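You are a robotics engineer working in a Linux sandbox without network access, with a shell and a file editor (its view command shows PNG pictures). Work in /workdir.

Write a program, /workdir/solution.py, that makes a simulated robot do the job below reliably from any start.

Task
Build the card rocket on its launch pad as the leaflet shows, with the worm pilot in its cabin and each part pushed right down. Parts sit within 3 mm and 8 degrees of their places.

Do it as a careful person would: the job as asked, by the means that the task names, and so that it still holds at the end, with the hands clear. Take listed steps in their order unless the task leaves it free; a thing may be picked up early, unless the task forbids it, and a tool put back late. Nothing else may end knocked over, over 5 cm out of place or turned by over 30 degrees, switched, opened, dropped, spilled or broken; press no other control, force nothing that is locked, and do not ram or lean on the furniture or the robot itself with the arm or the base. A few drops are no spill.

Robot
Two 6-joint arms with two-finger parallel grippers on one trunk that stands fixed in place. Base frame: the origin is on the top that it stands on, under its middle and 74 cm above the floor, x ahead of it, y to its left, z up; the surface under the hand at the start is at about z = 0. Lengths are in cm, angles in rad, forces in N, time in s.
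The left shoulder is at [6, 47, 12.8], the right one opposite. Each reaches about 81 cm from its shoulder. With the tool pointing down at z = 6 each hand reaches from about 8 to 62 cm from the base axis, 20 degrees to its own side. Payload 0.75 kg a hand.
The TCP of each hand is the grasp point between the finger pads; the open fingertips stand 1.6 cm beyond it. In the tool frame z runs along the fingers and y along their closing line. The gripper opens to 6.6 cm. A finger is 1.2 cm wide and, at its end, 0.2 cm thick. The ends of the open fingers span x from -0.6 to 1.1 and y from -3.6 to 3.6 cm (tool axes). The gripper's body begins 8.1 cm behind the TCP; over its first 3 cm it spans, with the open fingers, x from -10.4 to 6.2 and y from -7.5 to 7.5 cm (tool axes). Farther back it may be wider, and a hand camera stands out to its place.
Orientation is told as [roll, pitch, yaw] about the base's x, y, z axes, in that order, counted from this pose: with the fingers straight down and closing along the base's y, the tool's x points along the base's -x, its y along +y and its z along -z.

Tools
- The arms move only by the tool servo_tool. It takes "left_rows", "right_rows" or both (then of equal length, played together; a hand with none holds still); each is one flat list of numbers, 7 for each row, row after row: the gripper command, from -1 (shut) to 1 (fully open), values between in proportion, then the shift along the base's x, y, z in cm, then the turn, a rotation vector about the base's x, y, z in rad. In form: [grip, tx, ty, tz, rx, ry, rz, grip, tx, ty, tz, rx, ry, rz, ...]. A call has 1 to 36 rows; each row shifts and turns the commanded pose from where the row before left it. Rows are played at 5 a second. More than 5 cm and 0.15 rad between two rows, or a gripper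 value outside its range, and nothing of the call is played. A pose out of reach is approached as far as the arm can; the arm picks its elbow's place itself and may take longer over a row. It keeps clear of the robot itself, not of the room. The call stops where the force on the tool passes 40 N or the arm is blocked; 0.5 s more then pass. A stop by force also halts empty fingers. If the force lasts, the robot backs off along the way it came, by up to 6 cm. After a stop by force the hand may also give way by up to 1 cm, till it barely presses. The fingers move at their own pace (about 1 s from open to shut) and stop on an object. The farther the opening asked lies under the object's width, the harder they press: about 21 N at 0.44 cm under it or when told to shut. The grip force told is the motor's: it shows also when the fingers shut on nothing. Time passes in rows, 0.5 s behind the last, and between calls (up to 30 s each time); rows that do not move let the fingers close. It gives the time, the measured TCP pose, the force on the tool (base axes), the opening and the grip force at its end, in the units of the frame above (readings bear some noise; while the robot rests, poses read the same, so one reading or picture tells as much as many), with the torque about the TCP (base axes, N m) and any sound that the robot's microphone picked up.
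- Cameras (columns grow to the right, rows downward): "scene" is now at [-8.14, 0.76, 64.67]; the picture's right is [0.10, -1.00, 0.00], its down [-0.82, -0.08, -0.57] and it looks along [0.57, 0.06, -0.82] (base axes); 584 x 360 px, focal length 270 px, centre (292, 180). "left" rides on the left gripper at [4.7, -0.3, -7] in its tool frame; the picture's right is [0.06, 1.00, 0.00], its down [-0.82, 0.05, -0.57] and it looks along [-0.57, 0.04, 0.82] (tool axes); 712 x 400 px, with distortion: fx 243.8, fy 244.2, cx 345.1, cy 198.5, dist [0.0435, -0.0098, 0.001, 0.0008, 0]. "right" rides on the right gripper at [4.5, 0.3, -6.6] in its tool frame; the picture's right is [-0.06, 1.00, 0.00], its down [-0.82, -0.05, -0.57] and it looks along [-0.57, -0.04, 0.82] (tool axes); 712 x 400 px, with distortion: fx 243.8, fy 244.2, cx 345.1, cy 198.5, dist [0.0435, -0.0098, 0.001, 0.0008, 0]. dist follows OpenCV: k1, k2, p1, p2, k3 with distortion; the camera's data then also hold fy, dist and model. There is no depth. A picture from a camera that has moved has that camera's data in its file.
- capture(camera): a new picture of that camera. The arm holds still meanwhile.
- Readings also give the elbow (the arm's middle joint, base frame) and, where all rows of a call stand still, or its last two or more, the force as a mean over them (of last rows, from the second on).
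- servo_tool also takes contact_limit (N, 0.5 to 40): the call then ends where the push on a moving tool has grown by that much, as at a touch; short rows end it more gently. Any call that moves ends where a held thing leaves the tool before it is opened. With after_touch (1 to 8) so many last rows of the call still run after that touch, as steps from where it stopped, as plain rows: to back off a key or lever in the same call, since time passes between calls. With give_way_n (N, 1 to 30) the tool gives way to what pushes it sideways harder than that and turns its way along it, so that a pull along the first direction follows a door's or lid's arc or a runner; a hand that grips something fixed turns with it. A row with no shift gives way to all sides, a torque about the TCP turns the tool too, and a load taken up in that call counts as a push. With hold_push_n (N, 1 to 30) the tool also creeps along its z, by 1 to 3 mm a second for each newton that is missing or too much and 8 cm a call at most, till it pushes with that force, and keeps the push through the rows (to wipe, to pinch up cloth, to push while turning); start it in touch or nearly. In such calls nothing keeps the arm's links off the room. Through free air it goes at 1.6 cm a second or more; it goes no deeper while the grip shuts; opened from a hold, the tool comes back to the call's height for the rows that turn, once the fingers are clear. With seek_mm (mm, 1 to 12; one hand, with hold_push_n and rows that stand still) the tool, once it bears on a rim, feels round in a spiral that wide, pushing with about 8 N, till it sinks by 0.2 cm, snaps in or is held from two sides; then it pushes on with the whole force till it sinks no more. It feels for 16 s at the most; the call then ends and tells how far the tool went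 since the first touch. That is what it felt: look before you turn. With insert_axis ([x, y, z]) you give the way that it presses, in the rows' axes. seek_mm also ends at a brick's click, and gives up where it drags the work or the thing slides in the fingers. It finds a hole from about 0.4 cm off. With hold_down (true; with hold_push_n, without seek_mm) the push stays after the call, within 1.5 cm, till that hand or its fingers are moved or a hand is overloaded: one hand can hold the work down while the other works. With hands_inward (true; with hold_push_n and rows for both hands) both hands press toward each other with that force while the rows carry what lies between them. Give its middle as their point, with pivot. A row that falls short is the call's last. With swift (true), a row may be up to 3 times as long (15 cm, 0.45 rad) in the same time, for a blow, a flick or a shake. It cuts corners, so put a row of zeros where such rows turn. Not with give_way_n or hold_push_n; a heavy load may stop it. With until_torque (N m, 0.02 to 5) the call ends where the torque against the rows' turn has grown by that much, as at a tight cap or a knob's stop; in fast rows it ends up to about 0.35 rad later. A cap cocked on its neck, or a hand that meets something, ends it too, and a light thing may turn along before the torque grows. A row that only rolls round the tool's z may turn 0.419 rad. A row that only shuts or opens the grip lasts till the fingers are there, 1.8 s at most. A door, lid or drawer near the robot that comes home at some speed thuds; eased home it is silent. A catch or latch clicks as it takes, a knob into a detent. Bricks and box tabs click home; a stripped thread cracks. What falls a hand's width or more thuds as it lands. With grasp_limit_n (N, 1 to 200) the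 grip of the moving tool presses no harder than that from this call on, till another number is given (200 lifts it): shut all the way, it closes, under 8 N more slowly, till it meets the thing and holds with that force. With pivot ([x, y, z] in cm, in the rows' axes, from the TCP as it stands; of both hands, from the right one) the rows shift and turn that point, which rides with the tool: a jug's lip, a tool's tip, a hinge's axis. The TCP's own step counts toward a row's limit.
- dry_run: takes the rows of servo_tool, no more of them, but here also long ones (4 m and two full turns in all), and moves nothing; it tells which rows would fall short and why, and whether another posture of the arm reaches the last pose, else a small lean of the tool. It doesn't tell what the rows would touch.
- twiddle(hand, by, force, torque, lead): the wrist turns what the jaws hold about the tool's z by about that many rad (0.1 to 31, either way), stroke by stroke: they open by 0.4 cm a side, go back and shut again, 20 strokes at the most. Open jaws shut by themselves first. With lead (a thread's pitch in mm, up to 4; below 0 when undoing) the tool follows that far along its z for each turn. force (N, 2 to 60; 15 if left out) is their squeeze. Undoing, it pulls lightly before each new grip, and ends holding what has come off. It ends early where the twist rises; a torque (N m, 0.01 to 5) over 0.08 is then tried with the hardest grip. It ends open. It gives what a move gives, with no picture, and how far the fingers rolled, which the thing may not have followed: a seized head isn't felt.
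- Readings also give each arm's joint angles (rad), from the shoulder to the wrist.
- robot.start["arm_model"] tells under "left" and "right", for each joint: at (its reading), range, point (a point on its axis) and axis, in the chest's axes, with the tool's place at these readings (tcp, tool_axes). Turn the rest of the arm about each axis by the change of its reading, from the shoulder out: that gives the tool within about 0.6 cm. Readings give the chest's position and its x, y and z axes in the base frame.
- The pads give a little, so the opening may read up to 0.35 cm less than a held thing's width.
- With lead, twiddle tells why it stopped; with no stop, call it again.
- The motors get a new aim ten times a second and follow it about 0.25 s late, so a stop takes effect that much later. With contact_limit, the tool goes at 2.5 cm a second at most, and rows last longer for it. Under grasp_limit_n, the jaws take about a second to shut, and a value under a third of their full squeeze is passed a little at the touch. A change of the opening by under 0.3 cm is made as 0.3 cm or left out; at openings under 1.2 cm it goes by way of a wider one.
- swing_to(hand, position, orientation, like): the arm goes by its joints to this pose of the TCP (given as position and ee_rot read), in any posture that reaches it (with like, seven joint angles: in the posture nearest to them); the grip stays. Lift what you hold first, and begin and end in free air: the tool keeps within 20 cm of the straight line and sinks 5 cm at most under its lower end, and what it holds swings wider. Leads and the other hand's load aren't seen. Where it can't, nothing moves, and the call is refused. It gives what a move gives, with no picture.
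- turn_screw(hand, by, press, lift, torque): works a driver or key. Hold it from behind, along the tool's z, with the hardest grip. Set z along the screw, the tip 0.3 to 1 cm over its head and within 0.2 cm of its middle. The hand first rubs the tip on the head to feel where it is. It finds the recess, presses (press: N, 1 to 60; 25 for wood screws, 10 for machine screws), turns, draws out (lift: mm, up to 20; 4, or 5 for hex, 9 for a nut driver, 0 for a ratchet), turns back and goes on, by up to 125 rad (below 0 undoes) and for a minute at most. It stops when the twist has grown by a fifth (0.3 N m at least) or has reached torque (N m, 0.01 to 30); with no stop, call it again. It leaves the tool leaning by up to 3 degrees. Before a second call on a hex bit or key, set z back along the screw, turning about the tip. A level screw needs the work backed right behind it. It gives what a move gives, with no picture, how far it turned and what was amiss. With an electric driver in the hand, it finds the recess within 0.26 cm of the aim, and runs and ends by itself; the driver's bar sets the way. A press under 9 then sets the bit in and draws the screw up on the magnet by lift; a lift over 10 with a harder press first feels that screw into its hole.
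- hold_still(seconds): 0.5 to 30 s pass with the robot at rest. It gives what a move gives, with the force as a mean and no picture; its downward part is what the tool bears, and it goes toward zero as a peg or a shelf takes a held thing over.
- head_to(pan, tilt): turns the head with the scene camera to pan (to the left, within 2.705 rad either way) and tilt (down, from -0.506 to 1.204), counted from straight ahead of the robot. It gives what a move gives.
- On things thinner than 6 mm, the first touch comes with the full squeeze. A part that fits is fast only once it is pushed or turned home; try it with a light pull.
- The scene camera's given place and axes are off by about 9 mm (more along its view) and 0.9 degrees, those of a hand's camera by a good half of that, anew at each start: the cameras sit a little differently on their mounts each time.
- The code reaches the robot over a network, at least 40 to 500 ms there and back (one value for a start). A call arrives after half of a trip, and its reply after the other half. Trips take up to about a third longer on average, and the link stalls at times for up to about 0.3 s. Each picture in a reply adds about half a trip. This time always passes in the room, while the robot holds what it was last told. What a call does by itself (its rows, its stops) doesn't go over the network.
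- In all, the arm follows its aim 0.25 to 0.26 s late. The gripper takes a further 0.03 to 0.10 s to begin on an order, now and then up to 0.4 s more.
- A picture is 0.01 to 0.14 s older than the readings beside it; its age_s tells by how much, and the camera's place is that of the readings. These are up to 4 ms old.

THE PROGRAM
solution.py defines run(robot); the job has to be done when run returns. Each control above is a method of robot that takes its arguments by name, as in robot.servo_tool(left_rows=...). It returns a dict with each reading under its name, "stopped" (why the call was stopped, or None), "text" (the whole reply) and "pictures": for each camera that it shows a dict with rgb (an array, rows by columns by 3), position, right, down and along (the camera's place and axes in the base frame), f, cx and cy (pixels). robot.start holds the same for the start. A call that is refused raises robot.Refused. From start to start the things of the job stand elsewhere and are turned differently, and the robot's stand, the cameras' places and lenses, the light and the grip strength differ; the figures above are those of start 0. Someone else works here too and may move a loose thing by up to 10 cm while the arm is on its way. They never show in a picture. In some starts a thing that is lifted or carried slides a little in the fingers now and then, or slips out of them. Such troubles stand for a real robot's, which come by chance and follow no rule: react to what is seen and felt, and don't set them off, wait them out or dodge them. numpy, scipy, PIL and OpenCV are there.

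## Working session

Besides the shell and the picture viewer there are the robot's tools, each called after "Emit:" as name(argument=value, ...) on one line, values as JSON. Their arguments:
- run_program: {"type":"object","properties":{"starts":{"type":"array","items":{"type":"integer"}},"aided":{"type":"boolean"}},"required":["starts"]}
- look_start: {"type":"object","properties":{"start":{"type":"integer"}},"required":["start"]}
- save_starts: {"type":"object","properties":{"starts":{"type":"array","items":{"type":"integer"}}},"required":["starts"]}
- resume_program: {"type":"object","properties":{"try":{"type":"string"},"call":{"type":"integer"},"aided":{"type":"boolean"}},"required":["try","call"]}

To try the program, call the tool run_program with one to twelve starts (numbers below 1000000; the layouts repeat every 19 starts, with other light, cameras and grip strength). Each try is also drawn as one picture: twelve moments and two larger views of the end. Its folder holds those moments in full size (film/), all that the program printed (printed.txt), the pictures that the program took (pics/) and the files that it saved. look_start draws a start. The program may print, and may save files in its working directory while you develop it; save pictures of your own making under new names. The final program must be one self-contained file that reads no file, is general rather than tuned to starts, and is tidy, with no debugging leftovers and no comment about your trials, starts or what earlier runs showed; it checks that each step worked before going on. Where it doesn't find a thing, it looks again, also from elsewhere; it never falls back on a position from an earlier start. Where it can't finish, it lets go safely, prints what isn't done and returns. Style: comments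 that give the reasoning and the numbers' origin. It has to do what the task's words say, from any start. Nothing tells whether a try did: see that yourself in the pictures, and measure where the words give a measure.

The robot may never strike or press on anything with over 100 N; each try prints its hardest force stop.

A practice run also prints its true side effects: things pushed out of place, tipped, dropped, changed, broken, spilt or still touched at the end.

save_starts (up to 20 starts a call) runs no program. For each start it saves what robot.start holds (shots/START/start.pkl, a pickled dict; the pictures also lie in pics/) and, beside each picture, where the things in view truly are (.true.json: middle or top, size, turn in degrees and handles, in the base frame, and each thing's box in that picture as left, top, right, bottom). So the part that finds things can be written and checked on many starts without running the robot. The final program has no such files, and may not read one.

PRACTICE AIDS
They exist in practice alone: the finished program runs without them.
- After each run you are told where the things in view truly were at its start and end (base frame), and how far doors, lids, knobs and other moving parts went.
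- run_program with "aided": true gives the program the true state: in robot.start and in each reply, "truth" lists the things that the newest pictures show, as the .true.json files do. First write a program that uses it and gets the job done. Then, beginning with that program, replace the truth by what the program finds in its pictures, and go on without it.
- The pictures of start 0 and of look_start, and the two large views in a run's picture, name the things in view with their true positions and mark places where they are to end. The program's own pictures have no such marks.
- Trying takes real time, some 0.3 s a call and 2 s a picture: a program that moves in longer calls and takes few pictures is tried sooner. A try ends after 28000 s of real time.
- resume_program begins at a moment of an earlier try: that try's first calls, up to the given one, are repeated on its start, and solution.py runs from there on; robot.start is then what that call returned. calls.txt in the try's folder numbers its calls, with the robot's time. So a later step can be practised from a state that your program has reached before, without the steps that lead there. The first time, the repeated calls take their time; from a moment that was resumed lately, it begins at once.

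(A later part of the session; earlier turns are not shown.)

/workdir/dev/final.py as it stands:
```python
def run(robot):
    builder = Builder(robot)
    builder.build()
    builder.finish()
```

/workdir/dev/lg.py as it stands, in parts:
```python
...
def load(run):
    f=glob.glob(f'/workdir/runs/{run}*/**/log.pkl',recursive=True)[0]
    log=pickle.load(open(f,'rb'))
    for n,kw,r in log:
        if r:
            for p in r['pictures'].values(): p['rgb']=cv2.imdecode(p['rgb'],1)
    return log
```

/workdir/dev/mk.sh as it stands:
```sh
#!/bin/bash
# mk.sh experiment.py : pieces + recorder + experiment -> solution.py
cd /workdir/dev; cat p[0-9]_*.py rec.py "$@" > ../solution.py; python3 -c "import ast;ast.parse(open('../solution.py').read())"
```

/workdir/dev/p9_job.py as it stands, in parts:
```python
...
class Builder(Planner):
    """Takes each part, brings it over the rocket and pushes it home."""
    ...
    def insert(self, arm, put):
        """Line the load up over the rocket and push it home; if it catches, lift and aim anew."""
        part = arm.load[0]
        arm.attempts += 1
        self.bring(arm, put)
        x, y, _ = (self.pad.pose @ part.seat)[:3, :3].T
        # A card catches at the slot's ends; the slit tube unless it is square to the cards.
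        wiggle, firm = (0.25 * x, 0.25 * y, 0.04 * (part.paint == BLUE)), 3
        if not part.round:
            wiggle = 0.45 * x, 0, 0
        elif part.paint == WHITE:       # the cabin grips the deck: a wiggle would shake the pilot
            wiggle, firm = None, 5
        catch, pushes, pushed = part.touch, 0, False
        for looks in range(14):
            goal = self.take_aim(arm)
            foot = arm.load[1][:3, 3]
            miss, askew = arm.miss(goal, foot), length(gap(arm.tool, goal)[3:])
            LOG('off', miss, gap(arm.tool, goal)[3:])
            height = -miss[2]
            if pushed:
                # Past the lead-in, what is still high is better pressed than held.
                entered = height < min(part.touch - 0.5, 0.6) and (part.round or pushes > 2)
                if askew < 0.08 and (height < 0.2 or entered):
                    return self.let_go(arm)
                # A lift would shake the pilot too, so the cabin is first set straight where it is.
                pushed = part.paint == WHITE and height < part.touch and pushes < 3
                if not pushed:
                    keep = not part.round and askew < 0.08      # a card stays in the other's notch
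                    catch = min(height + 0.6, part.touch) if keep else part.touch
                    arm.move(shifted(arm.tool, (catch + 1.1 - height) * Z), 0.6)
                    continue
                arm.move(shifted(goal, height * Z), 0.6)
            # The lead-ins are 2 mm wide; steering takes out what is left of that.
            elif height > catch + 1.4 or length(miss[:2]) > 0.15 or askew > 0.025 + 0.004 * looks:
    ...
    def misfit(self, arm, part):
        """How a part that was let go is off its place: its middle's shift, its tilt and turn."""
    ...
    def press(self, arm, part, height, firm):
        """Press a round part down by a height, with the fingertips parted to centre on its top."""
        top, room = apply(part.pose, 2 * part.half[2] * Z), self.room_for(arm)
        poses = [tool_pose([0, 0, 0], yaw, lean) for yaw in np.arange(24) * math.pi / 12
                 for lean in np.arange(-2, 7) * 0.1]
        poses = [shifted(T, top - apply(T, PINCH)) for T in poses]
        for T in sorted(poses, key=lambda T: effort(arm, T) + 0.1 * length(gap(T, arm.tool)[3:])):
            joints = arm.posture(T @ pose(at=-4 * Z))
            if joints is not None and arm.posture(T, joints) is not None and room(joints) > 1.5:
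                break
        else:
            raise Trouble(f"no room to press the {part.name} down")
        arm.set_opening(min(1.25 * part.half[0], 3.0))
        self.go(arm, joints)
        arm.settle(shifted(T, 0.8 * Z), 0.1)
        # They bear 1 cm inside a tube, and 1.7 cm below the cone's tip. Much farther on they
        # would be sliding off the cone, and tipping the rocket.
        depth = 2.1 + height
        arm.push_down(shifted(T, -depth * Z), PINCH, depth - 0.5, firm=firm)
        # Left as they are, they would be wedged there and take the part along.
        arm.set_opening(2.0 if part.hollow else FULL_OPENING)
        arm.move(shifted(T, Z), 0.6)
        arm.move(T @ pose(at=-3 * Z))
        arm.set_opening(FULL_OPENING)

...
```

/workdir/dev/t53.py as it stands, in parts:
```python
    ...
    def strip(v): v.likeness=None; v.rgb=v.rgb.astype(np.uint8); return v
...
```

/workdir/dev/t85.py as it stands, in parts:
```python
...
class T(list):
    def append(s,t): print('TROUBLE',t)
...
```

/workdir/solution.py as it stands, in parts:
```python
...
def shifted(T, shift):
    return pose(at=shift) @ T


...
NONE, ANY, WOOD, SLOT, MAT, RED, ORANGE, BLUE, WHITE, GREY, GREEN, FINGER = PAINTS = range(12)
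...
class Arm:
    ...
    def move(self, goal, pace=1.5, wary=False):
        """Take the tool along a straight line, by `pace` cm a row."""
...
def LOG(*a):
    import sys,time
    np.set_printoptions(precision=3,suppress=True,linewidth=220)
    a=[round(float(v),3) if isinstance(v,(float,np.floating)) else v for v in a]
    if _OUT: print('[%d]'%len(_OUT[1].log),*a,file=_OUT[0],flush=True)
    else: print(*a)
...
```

```bash
cd /workdir/dev; cat > t106.py <<'EOF'
import glob,pickle,numpy as np,sys
for d in sorted(sum([glob.glob('/workdir/runs/%s*'%a) for a in sys.argv[1:]],[])):
    try: log=pickle.load(open(d+'/log.pkl','rb'))
    except Exception: continue
    L=[l.strip() for l in open(d+'/out.txt') if l.startswith('[')]
    last={}
    cur={};hist=[]
    for i,(n,kw,r) in enumerate(log):
        for t in r.get('truth',[]): cur[t['name']]=t.get('centre')
        hist.append(dict(cur))
    for i,(n,kw,r) in enumerate(log):
        for s in('left','right'):
            if s+'_rows' in kw:
                g=(kw[s+'_rows'][0]+1)*3.3
                if abs(g-2.0)<.01 and abs(last.get(s,0)-3.0)<.01:
                    part=[l for l in L if int(l[1:l.index(']')])<=i and l.split()[1]=='placed'][-1]
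                    name='cabin tube' if 'cabin' in part[:22] else 'slit tube'
                    z=lambda k:log[k][2][s+'_position'][2]
                    print(d[14:],i,part[part.index('placed')+7:][:48],'| sank %.2f'%(z(i-1)-z(i)),'F',log[i-1][2][s+'_wrist_force'][2],log[i][2][s+'_wrist_force'][2],'open',[log[k][2][s+'_opening'] for k in range(i-1,i+3)],'z',[hist[k][name][2] for k in range(i-1,i+4)])
                last[s]=g
EOF
timeout 550 python3 t106.py 026 029 031 032 033 034 035 036 037 052 058 | cut -c1-230
```

```text
026_start1002 376 cabin tube [ 0.026 -0.017  0.21 ] 0.47 -0.603 [( | sank 0.02 F 5.2 2.5 open [2.89, 2.01, 2.01, 2.01] z [16.0, 16.2, 16.2, 16.2, 16.2]
029_start1906 382 cabin tube [0.009 0.032 0.373] 0.843 -0.17 [([0. | sank 0.04 F 4.8 1.3 open [2.86, 2.05, 2.05, 2.05] z [16.2, 16.2, 16.2, 16.2, 16.2]
037_start17111 566 cabin tube [0.006 0.085 0.127] 1.479 0.18 [([-0. | sank 0.25 F 8.4 -0.3 open [2.93, 1.98, 1.98, 1.98] z [16.1, 16.2, 16.2, 16.2, 16.2]
058_start36100 429 cabin tube [-0.209  0.109  0.42 ] 4.031 0.559 [( | sank 0.63 F 2.5 0.2 open [2.94, 1.92, 1.92, 2.1] z [16.1, 16.2, 18.5, 19.4, 17.6]
```

```bash
cd /workdir/dev; cat > t107.py <<'EOF'
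import glob,re,sys,collections,numpy as np
C=collections.defaultdict(list)
for d in sorted(sum([glob.glob('/workdir/runs/%s*'%a) for a in sys.argv[1:]],[])):
    try: L=[l.strip() for l in open(d+'/out.txt') if l.startswith('[')]
    except Exception: continue
    part=None;pushed=False;res=[]
    for l in L:
        w=l.split()
        if w[1] in('plan','aside'):
            if res: C[part].append((d[14:],res))
            part=' '.join(w[1:4]);pushed=False;res=[]
        if w[1]=='push': pushed=True
        if w[1]=='settled': pushed=False
        if w[1]=='off' and pushed:
            m=re.findall(r'\[(.*?)\]',l); res.append((-float(m[1].split()[2]),round(float(np.linalg.norm([float(v) for v in m[2].split()])),3))); pushed=False
    if res: C[part].append((d[14:],res))
for p,v in C.items():
    print(p,len(v),'multi',sum(len(r)>1 for _,r in v))
    if 'fin' in p: continue
    for d,r in v:
        if len(r)>1 or r[0][0]>0.2: print('   ',d,r)
EOF
timeout 550 python3 t107.py 026 029 031 032 033 034 035 036 037 052 058 | cut -c1-200
```

```text
plan red fin 100 multi 2
plan orange fin 100 multi 2
plan slit tube 100 multi 1
    029_start1916 [(2.694, 0.141), (0.113, 0.037)]
plan cabin deck 100 multi 1
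    031_start5709 [(0.694, 0.288), (-0.041, 0.043)]
plan worm pilot 99 multi 1
    033_start9543 [(0.04, 0.092), (-0.065, 0.01)]
plan cabin tube 99 multi 3
    026_start1002 [(0.213, 0.012)]
    029_start1906 [(0.349, 0.014)]
    058_start36100 [(0.437, 0.073)]
    058_start36105 [(0.597, 0.116), (0.06, 0.063)]
    058_start36111 [(1.144, 0.059), (-0.072, 0.012)]
    058_start36112 [(0.633, 0.13), (0.002, 0.02)]
plan nose cone 98 multi 0
```

```bash
cd /workdir/dev; python3 - <<'EOF'
s=open('p9_job.py').read()
def rep(a,b):
    global s
    assert s.count(a)==1,a
    s=s.replace(a,b)
rep('''        wiggle, firm = (0.25 * x, 0.25 * y, 0.04 * (part.paint == BLUE)), 3
        if not part.round:
            wiggle = 0.45 * x, 0, 0
''','''        wiggle, firm, tries = (0.25 * x, 0.25 * y, 0.04 * (part.paint == BLUE)), 3, 1
        if not part.round:
            wiggle, tries = (0.45 * x, 0, 0), 3
''')
rep("wiggle, firm = None, 5","wiggle, firm, tries = None, 5, 3")
rep('''                # Past the lead-in, what is still high is better pressed than held.
                entered = height < min(part.touch - 0.5, 0.6) and (part.round or pushes > 2)
''','''                # What is past the lead-in but still high after these tries is let go and pressed.
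                entered = height < min(part.touch - 0.5, 0.6) and pushes >= tries
''')
rep("height < part.touch and pushes < 3","height < part.touch and pushes < tries")
rep('''        # Left as they are, they would be wedged there and take the part along.
''','''        # Left as they are, they would be wedged there and take the part along. The slack is
        # taken up first, or the hand would sink as they move, and wedge them again.
        arm.move(shifted(arm.tool, 0.1 * Z))
''')
open('p9_job.py','w').write(s)
EOF
cp e14.py e15.py; cat >> e15.py <<'EOF'
_seat=Builder.seat
def seat(self,arm,part):
    if part.hollow or part.name=='nose cone':
        shift,tilt,spun=self.misfit(arm,part)
        if shift[2]<0.1:
            LOG('FORCED PRESS'); self.press(arm,part,0.3*part.hollow,5)
    _seat(self,arm,part)
Builder.seat=seat
EOF
./mk.sh e15.py
```

```text
(no output)
```

Emit:
run_program(starts=[36100,36101,36103,36105,36108,36110,36112,36113,36115,36117], aided=true)

```text
start 36100: the program ran to its end; ended at 670 s after 548 calls; force stops 0; side effects: none; picture: runs/059_start36100/film.png
truly, at the start (base frame, cm): launch pad middle [33.6, -0.2, 2.4], turned -89.0 degrees; fin card middle [20.0, 7.6, 3.6], turned -89.0 degrees; fin card middle [20.3, -8.4, 3.6], turned -89.0 degrees; slit tube middle [28.9, 25.3, 4.0], turned 72.0 degrees; cabin deck middle [43.2, -14.8, 2.7], turned -12.0 degrees; worm pilot middle [23.5, -16.3, 3.4], turned -116.0 degrees; cabin tube middle [37.4, 16.4, 4.1], turned 19.0 degrees; nose cone middle [32.4, -21.4, 4.2], turned -157.0 degrees; rocket project board middle [41.1, -0.1, 1.2], turned -89.0 degrees; rocket leaflet middle [57.0, 0.2, 14.2], turned -89.0 degrees
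truly, at the end (base frame, cm): launch pad middle [33.8, -0.3, 2.4], turned -89.0 degrees; fin card middle [33.7, -0.3, 5.4], turned -89.0 degrees; fin card middle [33.7, -0.3, 5.4], turned -179.0 degrees; slit tube middle [33.7, -0.3, 8.4], turned 91.0 degrees; cabin deck middle [33.7, -0.3, 12.3], turned 22.0 degrees; worm pilot middle [33.8, -0.3, 15.5], turned -91.0 degrees; cabin tube middle [33.7, -0.3, 16.2], turned 0.0 degrees; nose cone middle [33.7, -0.3, 21.5], turned -157.0 degrees; blue tape gun middle [31.3, 67.7, 2.9], turned 5.0 degrees; rocket project board middle [41.1, -0.1, 1.2], turned -89.0 degrees
The rocket is built.

start 36101: the program ran to its end; ended at 762 s after 556 calls; force stops 0; side effects: none; picture: runs/059_start36101/film.png
truly, at the start (base frame, cm): launch pad middle [31.9, -4.8, 2.4], turned 143.0 degrees; fin card middle [15.9, 0.9, 3.6], turned -80.0 degrees; fin card middle [18.7, -14.9, 3.6], turned -80.0 degrees; slit tube middle [22.5, 15.1, 4.5], turned 71.0 degrees; cabin deck middle [41.9, -19.3, 2.7], turned -80.0 degrees; worm pilot middle [24.8, -25.0, 3.4], turned 7.0 degrees; cabin tube middle [32.0, 16.7, 4.1], turned 160.0 degrees; nose cone middle [15.7, -22.9, 4.2], turned -3.0 degrees; rocket leaflet middle [53.6, -0.5, 14.2], turned -80.0 degrees; rocket project board middle [38.0, -3.3, 1.2], turned -80.0 degrees
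truly, at the end (base frame, cm): launch pad middle [31.9, -4.7, 2.4], turned 142.0 degrees; fin card middle [31.9, -4.7, 5.4], turned -38.0 degrees; fin card middle [31.9, -4.7, 5.4], turned -128.0 degrees; slit tube middle [31.9, -4.7, 8.4], turned 52.0 degrees; cabin deck middle [31.9, -4.7, 12.3], turned -67.0 degrees; worm pilot middle [31.9, -4.8, 15.5], turned 142.0 degrees; cabin tube middle [31.9, -4.7, 16.2], turned 143.0 degrees; nose cone middle [31.9, -4.7, 21.5], turned -22.0 degrees; blue tape gun middle [26.3, 62.7, 2.9], turned 5.0 degrees; rocket project board middle [38.0, -3.3, 1.2], turned -80.0 degrees; rocket leaflet middle [53.6, -0.5, 14.2], turned -80.0 degrees
The rocket is built.

start 36103: the program ran to its end; ended at 936 s after 599 calls; force stops 0; side effects: none; picture: runs/059_start36103/film.png
truly, at the start (base frame, cm): launch pad middle [29.8, -9.0, 2.4], turned -93.0 degrees; fin card middle [16.7, -0.4, 3.6], turned -93.0 degrees; fin card middle [16.0, -16.4, 3.6], turned -93.0 degrees; slit tube middle [33.9, 20.6, 2.4], turned 176.0 degrees; cabin deck middle [32.8, -29.5, 2.7], turned -179.0 degrees; worm pilot middle [18.9, -28.2, 3.4], turned -41.0 degrees; cabin tube middle [34.9, 5.9, 4.1], turned -115.0 degrees; nose cone middle [25.4, -31.3, 4.2], turned 33.0 degrees; blue tape gun middle [26.4, 62.7, 2.9], turned 5.0 degrees; rocket leaflet middle [53.2, -10.1, 14.2], turned -93.0 degrees; rocket project board middle [37.3, -9.3, 1.2], turned -93.0 degrees
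truly, at the end (base frame, cm): launch pad middle [29.8, -8.9, 2.4], turned -93.0 degrees; fin card middle [29.7, -8.9, 5.4], turned -93.0 degrees; fin card middle [29.7, -8.9, 5.4], turned 177.0 degrees; slit tube middle [29.7, -9.0, 8.4], turned -3.0 degrees; cabin deck middle [29.7, -9.0, 12.3], turned 178.0 degrees; worm pilot middle [29.7, -9.0, 15.5], turned -93.0 degrees; cabin tube middle [29.7, -9.0, 16.2], turned -93.0 degrees; nose cone middle [29.7, -8.9, 21.5], turned 62.0 degrees; rocket project board middle [37.3, -9.3, 1.2], turned -93.0 degrees; rocket leaflet middle [53.2, -10.1, 14.2], turned -93.0 degrees; blue tape gun middle [26.4, 62.7, 2.9], turned 5.0 degrees
Setback: the left arm stopped (stopped in row 5 (left hand): the held thing left the tool; the commanded pose is now the measured one).
Setback: the slit tube has slipped out of the fingers.
Setback: the right arm stopped (stopped in row 5 (right hand): the held thing left the tool; the commanded pose is now the measured one).
Setback: the cabin deck has slipped out of the fingers.
The rocket is built.

start 36105: the program ran to its end; ended at 717 s after 552 calls; force stops 0; side effects: none; picture: runs/059_start36105/film.png
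truly, at the start (base frame, cm): launch pad middle [37.5, -2.4, 2.4], turned 160.0 degrees; fin card middle [24.2, 9.4, 3.6], turned -96.0 degrees; fin card middle [22.6, -6.5, 3.6], turned -96.0 degrees; slit tube middle [46.0, 21.8, 4.5], turned 55.0 degrees; cabin deck middle [21.5, -17.3, 2.7], turned -79.0 degrees; worm pilot middle [32.6, -16.6, 3.4], turned -76.0 degrees; cabin tube middle [24.5, 21.4, 4.1], turned -114.0 degrees; nose cone middle [42.3, -20.7, 4.2], turned 144.0 degrees; rocket project board middle [44.3, -0.6, 1.2], turned -96.0 degrees; rocket leaflet middle [60.1, -2.1, 14.2], turned -96.0 degrees
truly, at the end (base frame, cm): launch pad middle [37.5, -2.3, 2.4], turned 160.0 degrees; fin card middle [37.6, -2.4, 5.4], turned -20.0 degrees; fin card middle [37.5, -2.3, 5.4], turned -110.0 degrees; slit tube middle [37.6, -2.3, 8.4], turned 70.0 degrees; cabin deck middle [37.6, -2.3, 12.3], turned -93.0 degrees; worm pilot middle [37.6, -2.3, 15.5], turned 161.0 degrees; cabin tube middle [37.6, -2.3, 16.2], turned -110.0 degrees; nose cone middle [37.6, -2.3, 21.5], turned 159.0 degrees; blue tape gun middle [31.4, 67.7, 2.9], turned 5.0 degrees; rocket project board middle [44.3, -0.6, 1.2], turned -96.0 degrees
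The rocket is built.

start 36108: the program ran to its end; ended at 986 s after 637 calls; force stops 0; side effects: none; picture: runs/059_start36108/film.png
truly, at the start (base frame, cm): launch pad middle [26.0, -1.2, 2.4], turned -92.0 degrees; fin card middle [12.8, 7.3, 3.6], turned -92.0 degrees; fin card middle [12.3, -8.7, 3.6], turned -92.0 degrees; slit tube middle [31.8, 13.7, 4.5], turned 74.0 degrees; cabin deck middle [34.0, -19.7, 2.7], turned 102.0 degrees; worm pilot middle [16.7, -26.4, 1.1], turned -11.0 degrees; cabin tube middle [26.4, 24.0, 3.7], turned 51.0 degrees; nose cone middle [17.2, -16.5, 4.2], turned -153.0 degrees; rocket leaflet middle [49.4, -2.0, 14.2], turned -92.0 degrees; rocket project board middle [33.5, -1.4, 1.2], turned -92.0 degrees
truly, at the end (base frame, cm): launch pad middle [26.1, -1.2, 2.4], turned -92.0 degrees; fin card middle [26.1, -1.2, 5.4], turned -92.0 degrees; fin card middle [26.1, -1.2, 5.4], turned 178.0 degrees; slit tube middle [26.1, -1.2, 8.4], turned 88.0 degrees; cabin deck middle [26.1, -1.1, 12.3], turned 132.0 degrees; worm pilot middle [26.1, -1.1, 15.5], turned -92.0 degrees; cabin tube middle [26.1, -1.1, 16.2], turned -92.0 degrees; nose cone middle [26.1, -1.1, 21.5], turned 174.0 degrees; rocket project board middle [33.5, -1.4, 1.2], turned -92.0 degrees; rocket leaflet middle [49.4, -2.0, 14.2], turned -92.0 degrees; blue tape gun middle [21.3, 67.7, 2.9], turned 5.0 degrees
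The rocket is built.

start 36110: the program ran to its end; ended at 856 s after 632 calls; force stops 0; side effects: none; picture: runs/059_start36110/film.png
truly, at the start (base frame, cm): launch pad middle [28.7, -2.5, 2.4], turned -90.0 degrees; fin card middle [15.2, 5.5, 3.6], turned -90.0 degrees; fin card middle [15.2, -10.5, 3.6], turned -90.0 degrees; slit tube middle [27.9, 18.5, 4.5], turned 114.0 degrees; cabin deck middle [37.3, -21.9, 2.7], turned 165.0 degrees; worm pilot middle [19.6, -26.7, 2.5], turned 102.0 degrees; cabin tube middle [19.4, 16.7, 4.1], turned -58.0 degrees; nose cone middle [2.7, -16.5, 2.0], turned 72.0 degrees; rocket leaflet middle [52.1, -2.5, 14.2], turned -90.0 degrees; rocket project board middle [36.2, -2.5, 1.2], turned -90.0 degrees
truly, at the end (base frame, cm): launch pad middle [28.7, -2.5, 2.4], turned -90.0 degrees; fin card middle [28.7, -2.4, 5.4], turned -90.0 degrees; fin card middle [28.7, -2.4, 5.4], turned 180.0 degrees; slit tube middle [28.8, -2.4, 8.4], turned 90.0 degrees; cabin deck middle [28.8, -2.4, 12.3], turned 168.0 degrees; worm pilot middle [28.8, -2.3, 15.5], turned -93.0 degrees; cabin tube middle [28.8, -2.4, 16.2], turned -88.0 degrees; nose cone middle [28.8, -2.3, 21.5], turned 49.0 degrees; rocket project board middle [36.2, -2.5, 1.2], turned -90.0 degrees; blue tape gun middle [21.4, 67.7, 2.9], turned 5.0 degrees; rocket leaflet middle [52.1, -2.5, 14.2], turned -90.0 degrees
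The rocket is built.

start 36112: the program ran to its end; ended at 720 s after 576 calls; force stops 0; side effects: none; picture: runs/059_start36112/film.png
truly, at the start (base frame, cm): launch pad middle [33.4, -1.3, 2.4], turned -81.0 degrees; fin card middle [18.8, 4.5, 3.6], turned -81.0 degrees; fin card middle [21.2, -11.3, 3.6], turned -81.0 degrees; slit tube middle [26.2, 20.1, 4.5], turned -144.0 degrees; cabin deck middle [42.4, -24.6, 2.3], turned 99.0 degrees; worm pilot middle [33.7, -16.1, 3.4], turned -175.0 degrees; cabin tube middle [27.4, 12.3, 4.1], turned -167.0 degrees; nose cone middle [34.0, -21.4, 4.2], turned 15.0 degrees; rocket project board middle [40.8, -0.2, 1.2], turned -81.0 degrees; rocket leaflet middle [56.4, 2.3, 14.2], turned -81.0 degrees
truly, at the end (base frame, cm): launch pad middle [33.3, -1.3, 2.4], turned -81.0 degrees; fin card middle [33.3, -1.3, 5.4], turned -81.0 degrees; slit tube middle [33.3, -1.3, 8.4], turned -171.0 degrees; cabin deck middle [33.3, -1.3, 12.3], turned -140.0 degrees; worm pilot middle [33.3, -1.3, 15.5], turned -80.0 degrees; cabin tube middle [33.3, -1.3, 16.2], turned -172.0 degrees; nose cone middle [33.3, -1.3, 21.5], turned 15.0 degrees; blue tape gun middle [31.3, 67.7, 2.9], turned 5.0 degrees; rocket project board middle [40.8, -0.2, 1.2], turned -81.0 degrees
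The rocket is built.

start 36113: the program ran to its end; ended at 871 s after 597 calls; force stops 0; side effects: none; picture: runs/059_start36113/film.png
truly, at the start (base frame, cm): launch pad middle [31.0, -7.3, 2.4], turned -93.0 degrees; fin card middle [17.9, 1.4, 3.6], turned -93.0 degrees; fin card middle [17.1, -14.6, 3.6], turned -93.0 degrees; slit tube middle [22.5, 12.2, 4.5], turned 99.0 degrees; cabin deck middle [39.6, -26.3, 2.7], turned -3.0 degrees; worm pilot middle [25.3, -32.6, 1.1], turned 164.0 degrees; cabin tube middle [39.3, 17.7, 3.6], turned -18.0 degrees; nose cone middle [29.6, -24.2, 4.2], turned -93.0 degrees; rocket project board middle [38.5, -7.7, 1.2], turned -93.0 degrees; rocket leaflet middle [54.3, -8.5, 14.2], turned -93.0 degrees
truly, at the end (base frame, cm): launch pad middle [30.9, -7.2, 2.4], turned -93.0 degrees; fin card middle [31.0, -7.2, 5.4], turned -93.0 degrees; fin card middle [30.9, -7.2, 5.4], turned 177.0 degrees; slit tube middle [31.0, -7.2, 8.4], turned 87.0 degrees; cabin deck middle [31.0, -7.2, 12.3], turned 26.0 degrees; worm pilot middle [31.0, -7.2, 15.5], turned -93.0 degrees; cabin tube middle [31.0, -7.2, 16.2], turned -95.0 degrees; nose cone middle [31.1, -7.1, 21.5], turned -95.0 degrees; rocket project board middle [38.5, -7.7, 1.2], turned -93.0 degrees; blue tape gun middle [26.3, 62.7, 2.9], turned 5.0 degrees; rocket leaflet middle [54.3, -8.5, 14.2], turned -93.0 degrees
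The rocket is built.

start 36115: the program ran to its end; ended at 672 s after 542 calls; force stops 0; side effects: none; picture: runs/059_start36115/film.png
truly, at the start (base frame, cm): launch pad middle [33.0, -8.6, 2.4], turned -93.0 degrees; fin card middle [19.9, 0.0, 3.6], turned -93.0 degrees; fin card middle [19.2, -16.0, 3.6], turned -93.0 degrees; slit tube middle [19.0, 18.5, 3.6], turned -49.0 degrees; cabin deck middle [13.8, -20.2, 2.7], turned -165.0 degrees; worm pilot middle [29.3, -29.1, 3.4], turned -116.0 degrees; cabin tube middle [40.8, 19.8, 3.2], turned 136.0 degrees; nose cone middle [21.3, -30.4, 4.2], turned 74.0 degrees; rocket project board middle [40.5, -9.0, 1.2], turned -93.0 degrees; rocket leaflet middle [56.3, -9.7, 14.2], turned -93.0 degrees
truly, at the end (base frame, cm): launch pad middle [33.0, -8.6, 2.4], turned -93.0 degrees; fin card middle [33.0, -8.6, 5.4], turned -93.0 degrees; fin card middle [33.0, -8.6, 5.4], turned 177.0 degrees; slit tube middle [33.0, -8.6, 8.4], turned -3.0 degrees; cabin deck middle [33.0, -8.5, 12.3], turned -136.0 degrees; worm pilot middle [33.0, -8.5, 15.5], turned -93.0 degrees; cabin tube middle [33.0, -8.5, 16.2], turned 84.0 degrees; nose cone middle [33.0, -8.5, 21.5], turned 70.0 degrees; rocket project board middle [40.5, -9.0, 1.2], turned -93.0 degrees; blue tape gun middle [26.3, 62.7, 2.9], turned 5.0 degrees; rocket leaflet middle [56.3, -9.7, 14.2], turned -93.0 degrees
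The rocket is built.

start 36117: the program ran to its end; ended at 687 s after 541 calls; force stops 0; side effects: none; picture: runs/059_start36117/film.png
truly, at the start (base frame, cm): launch pad middle [34.9, 3.4, 2.4], turned 117.0 degrees; fin card middle [20.5, 9.0, 3.6], turned -92.0 degrees; fin card middle [19.9, -7.0, 3.6], turned -92.0 degrees; slit tube middle [32.3, 26.2, 4.0], turned -55.0 degrees; cabin deck middle [18.9, -19.1, 2.7], turned 128.0 degrees; worm pilot middle [30.8, -13.1, 3.4], turned 159.0 degrees; cabin tube middle [40.5, 18.8, 4.1], turned 29.0 degrees; nose cone middle [28.3, -24.3, 3.7], turned -84.0 degrees; rocket project board middle [41.2, 0.3, 1.2], turned -92.0 degrees; rocket leaflet middle [57.1, -0.3, 14.2], turned -92.0 degrees
truly, at the end (base frame, cm): launch pad middle [35.1, 3.1, 2.4], turned 117.0 degrees; fin card middle [35.1, 3.1, 5.4], turned -63.0 degrees; fin card middle [35.1, 3.1, 5.4], turned -153.0 degrees; slit tube middle [35.1, 3.1, 8.4], turned -153.0 degrees; cabin deck middle [35.0, 3.1, 12.3], turned -175.0 degrees; worm pilot middle [35.0, 3.1, 15.5], turned 116.0 degrees; cabin tube middle [35.0, 3.1, 16.2], turned 26.0 degrees; nose cone middle [35.0, 3.1, 21.5], turned 33.0 degrees; blue tape gun middle [26.3, 67.7, 2.9], turned 5.0 degrees; rocket project board middle [41.2, 0.3, 1.2], turned -92.0 degrees
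The rocket is built.
```

```bash
cd /workdir/dev; sed -i "s/part=\[l for l in L if int(l\[1:l.index('\]')\])<=i and l.split()\[1\]=='placed'\]\[-1\]/part=[l for l in L if int(l[1:l.index(']')])<=i and l.split()[1]=='placed'][-1]/" t106.py; timeout 200 python3 t106.py 059 | cut -c1-230; timeout 100 python3 t107.py 059; timeout 100 python3 t100.py 059 | cut -c1-200;  timeout 100 python3 hazard.py 059 | cut -c1-200
```

```text
059_start36100 246 slit tube [ 0.065  0.01  -0.016] 0.335 -0.371 [( | sank -0.02 F -3.1 0.7 open [2.91, 1.95, 1.95, 1.95] z [8.5, 8.4, 8.4, 8.4, 8.4]
059_start36100 455 cabin tube [-0.005 -0.006  0.031] 0.763 -0.473 [ | sank 0.30 F -0.2 2.2 open [2.97, 1.92, 1.92, 1.92] z [16.2, 16.2, 16.2, 16.2, 16.2]
059_start36101 245 slit tube [ 0.04   0.034 -0.013] 0.117 -0.196 [( | sank 0.00 F 2.2 -0.1 open [2.9, 2.02, 2.02, 2.02] z [8.4, 8.4, 8.4, 8.4, 8.4]
059_start36101 467 cabin tube [-0.041 -0.049  0.037] 1.381 1.061 [( | sank 0.52 F 2.5 3.5 open [2.95, 1.94, 1.94, 1.94] z [16.2, 16.2, 16.2, 16.2, 16.2]
059_start36103 271 slit tube [-0.001 -0.017 -0.029] 0.104 -0.115 [( | sank -0.11 F -3.6 -0.3 open [2.96, 2.03, 2.03, 2.03] z [8.6, 8.4, 8.4, 8.4, 8.4]
059_start36103 503 cabin tube [0.076 0.012 0.059] 1.491 0.05 [([-0. | sank -0.10 F -3.1 -4.2 open [2.86, 1.98, 1.98, 1.98] z [16.2, 16.2, 16.2, 16.2, 16.2]
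059_start36105 249 slit tube [-0.011 -0.006 -0.007] 0.134 0.631 [([ | sank -0.04 F -3.3 -1.8 open [2.91, 2.13, 2.13, 2.13] z [8.4, 8.4, 8.4, 8.4, 8.4]
059_start36105 460 cabin tube [0.002 0.001 0.015] 0.087 -0.798 [([0 | sank 0.01 F -3.7 1.8 open [2.94, 2.15, 2.15, 2.15] z [16.2, 16.2, 16.2, 16.2, 16.2]
059_start36108 249 slit tube [-0.036  0.009 -0.025] 0.09 -1.002 [([ | sank -0.17 F -1.4 -3.5 open [2.89, 2.0, 2.0, 2.0] z [8.4, 8.4, 8.4, 8.4, 8.4]
059_start36108 549 cabin tube [ 0.002  0.036 -0.002] 0.721 0.299 [( | sank 0.32 F 0.0 2.0 open [2.93, 2.02, 2.02, 2.02] z [16.2, 16.2, 16.2, 16.2, 16.2]
059_start36110 255 slit tube [ 0.006 -0.015 -0.023] 0.061 -0.586 [( | sank -0.05 F -4.3 -2.6 open [2.92, 2.07, 2.07, 2.07] z [8.7, 8.4, 8.4, 8.4, 8.4]
059_start36110 522 cabin tube [-0.03  -0.034  0.043] 1.528 1.49 [([ | sank -0.04 F -0.3 1.6 open [3.0, 2.11, 2.11, 2.11] z [16.2, 16.2, 16.2, 16.2, 16.2]
059_start36112 257 slit tube [-0.019  0.012 -0.019] 0.124 -0.156 [( | sank -0.03 F 1.0 -0.7 open [2.86, 1.97, 1.97, 1.97] z [8.4, 8.4, 8.4, 8.4, 8.4]
059_start36112 488 cabin tube [-0.019  0.031  0.043] 0.893 -0.918 [ | sank 0.01 F -0.4 1.6 open [2.92, 2.01, 2.01, 2.01] z [16.2, 16.2, 16.2, 16.2, 16.2]
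059_start36113 240 slit tube [ 0.017 -0.029 -0.034] 0.198 -1.018 [( | sank -0.05 F -1.5 -0.6 open [2.97, 2.09, 2.09, 2.09] z [8.6, 8.4, 8.4, 8.4, 8.4]
059_start36113 493 cabin tube [ 0.014 -0.128  0.065] 1.721 -1.165 [ | sank 0.13 F -1.7 -0.7 open [2.95, 2.07, 2.07, 2.07] z [16.3, 16.2, 16.2, 16.2, 16.2]
059_start36115 224 slit tube [ 0.006 -0.03  -0.014] 0.224 -0.56 [([ | sank -0.09 F -3.0 -1.1 open [3.08, 1.9, 1.9, 1.9] z [8.4, 8.4, 8.4, 8.4, 8.4]
059_start36115 434 cabin tube [0.05  0.065 0.062] 1.616 -2.401 [([0 | sank -0.10 F -1.4 -2.2 open [2.96, 1.96, 1.96, 1.96] z [16.2, 16.2, 16.2, 16.2, 16.2]
059_start36117 241 slit tube [-0.041  0.002 -0.006] 0.128 0.409 [([ | sank -0.03 F -3.7 0.2 open [2.86, 1.97, 1.97, 1.97] z [8.4, 8.4, 8.4, 8.4, 8.4]
059_start36117 456 cabin tube [ 0.157 -0.069  0.067] 2.474 -0.283 [ | sank 0.02 F -1.8 1.3 open [2.9, 2.0, 2.0, 2.0] z [16.2, 16.2, 16.2, 16.2, 16.2]
plan red fin 10 multi 0
plan orange fin 10 multi 0
plan slit tube 10 multi 0
plan cabin deck 10 multi 0
plan worm pilot 10 multi 0
plan cabin tube 10 multi 5
    059_start36105 [(1.031, 0.017), (0.01, 0.02)]
    059_start36108 [(0.38, 0.049), (-0.094, 0.008)]
    059_start36110 [(1.026, 0.059), (0.875, 0.118), (0.293, 0.098), (-0.021, 0.041)]
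    059_start36112 [(1.041, 0.056), (0.032, 0.038)]
    059_start36115 [(0.814, 0.106), (0.05, 0.058)]
plan nose cone 10 multi 0
059_start36100 end -2 ['0', '@533 nose:push w-2 d0']
059_start36101 end 0 ['0']
059_start36103 end 0 ['1']
059_start36105 end 1 ['1']
059_start36108 end 0 ['1', '@514 cabin:push w-1 d-1']
059_start36110 end -3 ['-1', '@449 cabin:off w2 d1', '@453 cabin:push w0 d2', '@460 cabin:off w-3 d-1']
059_start36112 end 1 ['-1', '@450 cabin:off w1 d0']
059_start36113 end 0 ['0']
059_start36115 end 0 ['1', '@526 nose:push w-1 d-2']
059_start36117 end -1 ['0']
059_start36100 Fz 14@78 plan red fin | tilt 3@541 plan nose cone | ['cabin tube 0.6@541', 'nose cone 1.2@541', 'cabin deck 0.6@542', 'worm pilot 0.9@542', 'cabin tube 1.1@542', 'nose cone 1.9@542']
059_start36101 Fz 14@149 plan orange fin | tilt 1@463 plan cabin tube | []
059_start36103 Fz 17@499 plan cabin tube | tilt 3@269 plan slit tube | ['cabin tube 7.1@65', 'cabin tube 1.7@68']
059_start36105 Fz 16@433 plan cabin tube | tilt 2@545 plan nose cone | ['cabin tube 0.6@546', 'nose cone 1.2@546']
059_start36108 Fz 17@246 plan slit tube | tilt 3@512 plan cabin tube | []
059_start36110 Fz 21@623 plan nose cone | tilt 3@625 plan nose cone | ['cabin deck 8.1@268']
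059_start36112 Fz 15@447 plan cabin tube | tilt 3@445 plan cabin tube | []
059_start36113 Fz 16@238 plan slit tube | tilt 3@590 plan nose cone | ['cabin tube 0.6@591']
059_start36115 Fz 16@532 plan nose cone | tilt 3@402 plan cabin tube | []
059_start36117 Fz 16@452 plan cabin tube | tilt 3@425 plan cabin tube | ['cabin deck 6.9@254']
```

```bash
cd /workdir/dev; cat > t108.py <<'EOF'
import pickle,numpy as np,sys
log=pickle.load(open('/workdir/runs/%s/log.pkl'%sys.argv[1],'rb'))
for i in range(int(sys.argv[2]),int(sys.argv[3])):
    n,kw,r=log[i]
    T={t['name']:t for t in r.get('truth',[])}
    print(i,n,list(kw)[:1],r.get('left_position'),r.get('right_position'),T.get(sys.argv[4],{}).get('centre'),T.get(sys.argv[4],{}).get('tilt'))
EOF
timeout 100 python3 t108.py 059_start36103 60 72 "cabin tube"; python3 fin.py; cp ../solution.py old/final_060.py; sed -n '/def insert/,/def seat/p' ../solution.py; grep -n -i "start [0-9]\|run 0\|trial\|debug\|LOG\|truth\|open(" ../solution.py
```

```text
60 servo_tool ['right_rows'] [27.77, 32.52, 25.1] [15.93, 0.58, 5.99] [34.9, 5.9, 4.1] 0
61 servo_tool ['right_rows'] [27.76, 32.53, 25.11] [16.04, 0.85, 8.95] [34.9, 5.9, 4.1] 0
62 servo_tool ['right_rows'] [27.74, 32.51, 25.15] [29.52, -8.08, 11.22] [34.9, 5.9, 4.1] 0
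63 servo_tool ['left_rows'] [27.74, 32.52, 25.16] [29.46, -8.03, 11.01] [34.9, 5.9, 4.1] 0
64 servo_tool ['left_rows'] [23.08, -0.42, 10.28] [29.46, -7.98, 11.02] [28.6, 9.2, 4.1] 0
65 capture ['camera'] None None [27.1, 10.1, 4.1] 0
66 capture ['camera'] None None [27.1, 10.1, 4.1] 0
67 servo_tool ['right_rows'] [23.01, -0.44, 10.19] [29.44, -8.48, 9.98] [27.1, 10.1, 4.1] 0
68 servo_tool ['right_rows'] [23.0, -0.43, 10.15] [29.41, -8.33, 9.5] [27.1, 10.1, 4.1] 0
69 servo_tool ['right_rows'] [22.98, -0.42, 10.12] [29.38, -8.33, 9.34] [27.1, 10.1, 4.1] 0
70 servo_tool ['right_rows'] [22.96, -0.41, 10.09] [29.38, -8.35, 9.13] [27.1, 10.1, 4.1] 0
71 servo_tool ['right_rows'] [22.97, -0.41, 10.06] [29.46, -8.23, 9.06] [27.1, 10.1, 4.1] 0
1963 lines
    def insert(self, arm, put):
        """Line the load up over the rocket and push it home; if it catches, lift and aim anew."""
        part = arm.load[0]
        arm.attempts += 1
        self.bring(arm, put)
        x, y, _ = (self.pad.pose @ part.seat)[:3, :3].T
        # A card catches at the slot's ends; the slit tube unless it is square to the cards.
        wiggle, firm, tries = (0.25 * x, 0.25 * y, 0.04 * (part.paint == BLUE)), 3, 1
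        if not part.round:
            wiggle, tries = (0.45 * x, 0, 0), 3
        elif part.paint == WHITE:       # the cabin grips the deck: a wiggle would shake the pilot
            wiggle, firm, tries = None, 5, 3
        catch, pushes, pushed = part.touch, 0, False
        for looks in range(14):
            goal = self.take_aim(arm)
            foot = arm.load[1][:3, 3]
            miss, askew = arm.miss(goal, foot), length(gap(arm.tool, goal)[3:])
            height = -miss[2]
            if pushed:
                # What is past the lead-in but still high after these tries is let go and pressed.
                entered = height < min(part.touch - 0.5, 0.6) and pushes >= tries
                if askew < 0.08 and (height < 0.2 or entered):
                    return self.let_go(arm)
                # A lift would shake the pilot too, so the cabin is first set straight where it is.
                pushed = part.paint == WHITE and height < part.touch and pushes < tries
                if not pushed:
                    keep = not part.round and askew < 0.08      # a card stays in the other's notch
                    catch = min(height + 0.6, part.touch) if keep else part.touch
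                    arm.move(shifted(arm.tool, (catch + 1.1 - height) * Z), 0.6)
                    continue
                arm.move(shifted(goal, height * Z), 0.6)
            # The lead-ins are 2 mm wide; steering takes out what is left of that.
            elif height > catch + 1.4 or length(miss[:2]) > 0.15 or askew > 0.025 + 0.004 * looks:
                arm.settle(shifted(goal, (catch + 0.8) * Z), 0.06, foot)
                continue
            # The orange card only passes the red one at first; they lock at 2.4.
            arm.push_down(goal, foot, min(part.touch - 0.3, 2.1), wiggle, firm)
            pushes, pushed = pushes + 1, True
        raise Trouble(f"the {part.name} does not go in")

    def misfit(self, arm, part):
        """How a part that was let go is off its place: its middle's shift, its tilt and turn."""
        home = part.nearest(self.pad.pose @ part.seat, part.pose)
        guesses = [home, part.pose] + [shifted(home, share * part.touch * Z) for share in (0.5, 1)]
        part.pose, seat = self.measure(arm, self.pair_of_views(arm), part, guesses)
        off = inverse(seat) @ part.pose
        spun = heading(off[:, 0])
        return apply(off, part.middle) - part.middle, tilt_of(off), abs(spun)

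    def press(self, arm, part, height, firm):
        """Press a round part down by a height, with the fingertips parted to centre on its top."""
        top, room = apply(part.pose, 2 * part.half[2] * Z), self.room_for(arm)
        poses = [tool_pose([0, 0, 0], yaw, lean) for yaw in np.arange(24) * math.pi / 12
                 for lean in np.arange(-2, 7) * 0.1]
        poses = [shifted(T, top - apply(T, PINCH)) for T in poses]
        for T in sorted(poses, key=lambda T: effort(arm, T) + 0.1 * length(gap(T, arm.tool)[3:])):
            joints = arm.posture(T @ pose(at=-4 * Z))
            if joints is not None and arm.posture(T, joints) is not None and room(joints) > 1.5:
                break
        else:
            raise Trouble(f"no room to press the {part.name} down")
        arm.set_opening(min(1.25 * part.half[0], 3.0))
        self.go(arm, joints)
        arm.settle(shifted(T, 0.8 * Z), 0.1)
        # They bear 1 cm inside a tube, and 1.7 cm below the cone's tip. Much farther on they
        # would be sliding off the cone, and tipping the rocket.
        depth = 2.1 + height
        arm.push_down(shifted(T, -depth * Z), PINCH, depth - 0.5, firm=firm)
        # Left as they are, they would be wedged there and take the part along. The slack is
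        # taken up first, or the hand would sink as they move, and wedge them again.
        arm.move(shifted(arm.tool, 0.1 * Z))
        arm.set_opening(2.0 if part.hollow else FULL_OPENING)
        arm.move(shifted(T, Z), 0.6)
        arm.move(T @ pose(at=-3 * Z))
        arm.set_opening(FULL_OPENING)

    def seat(self, arm, part):
384:    r, g, b = np.log(np.moveaxis(rgb, -1, 0) + 6)
1167:        green = cv2.morphologyEx((view.likeness[MAT] > 0.5).astype(np.uint8), cv2.MORPH_CLOSE,
```

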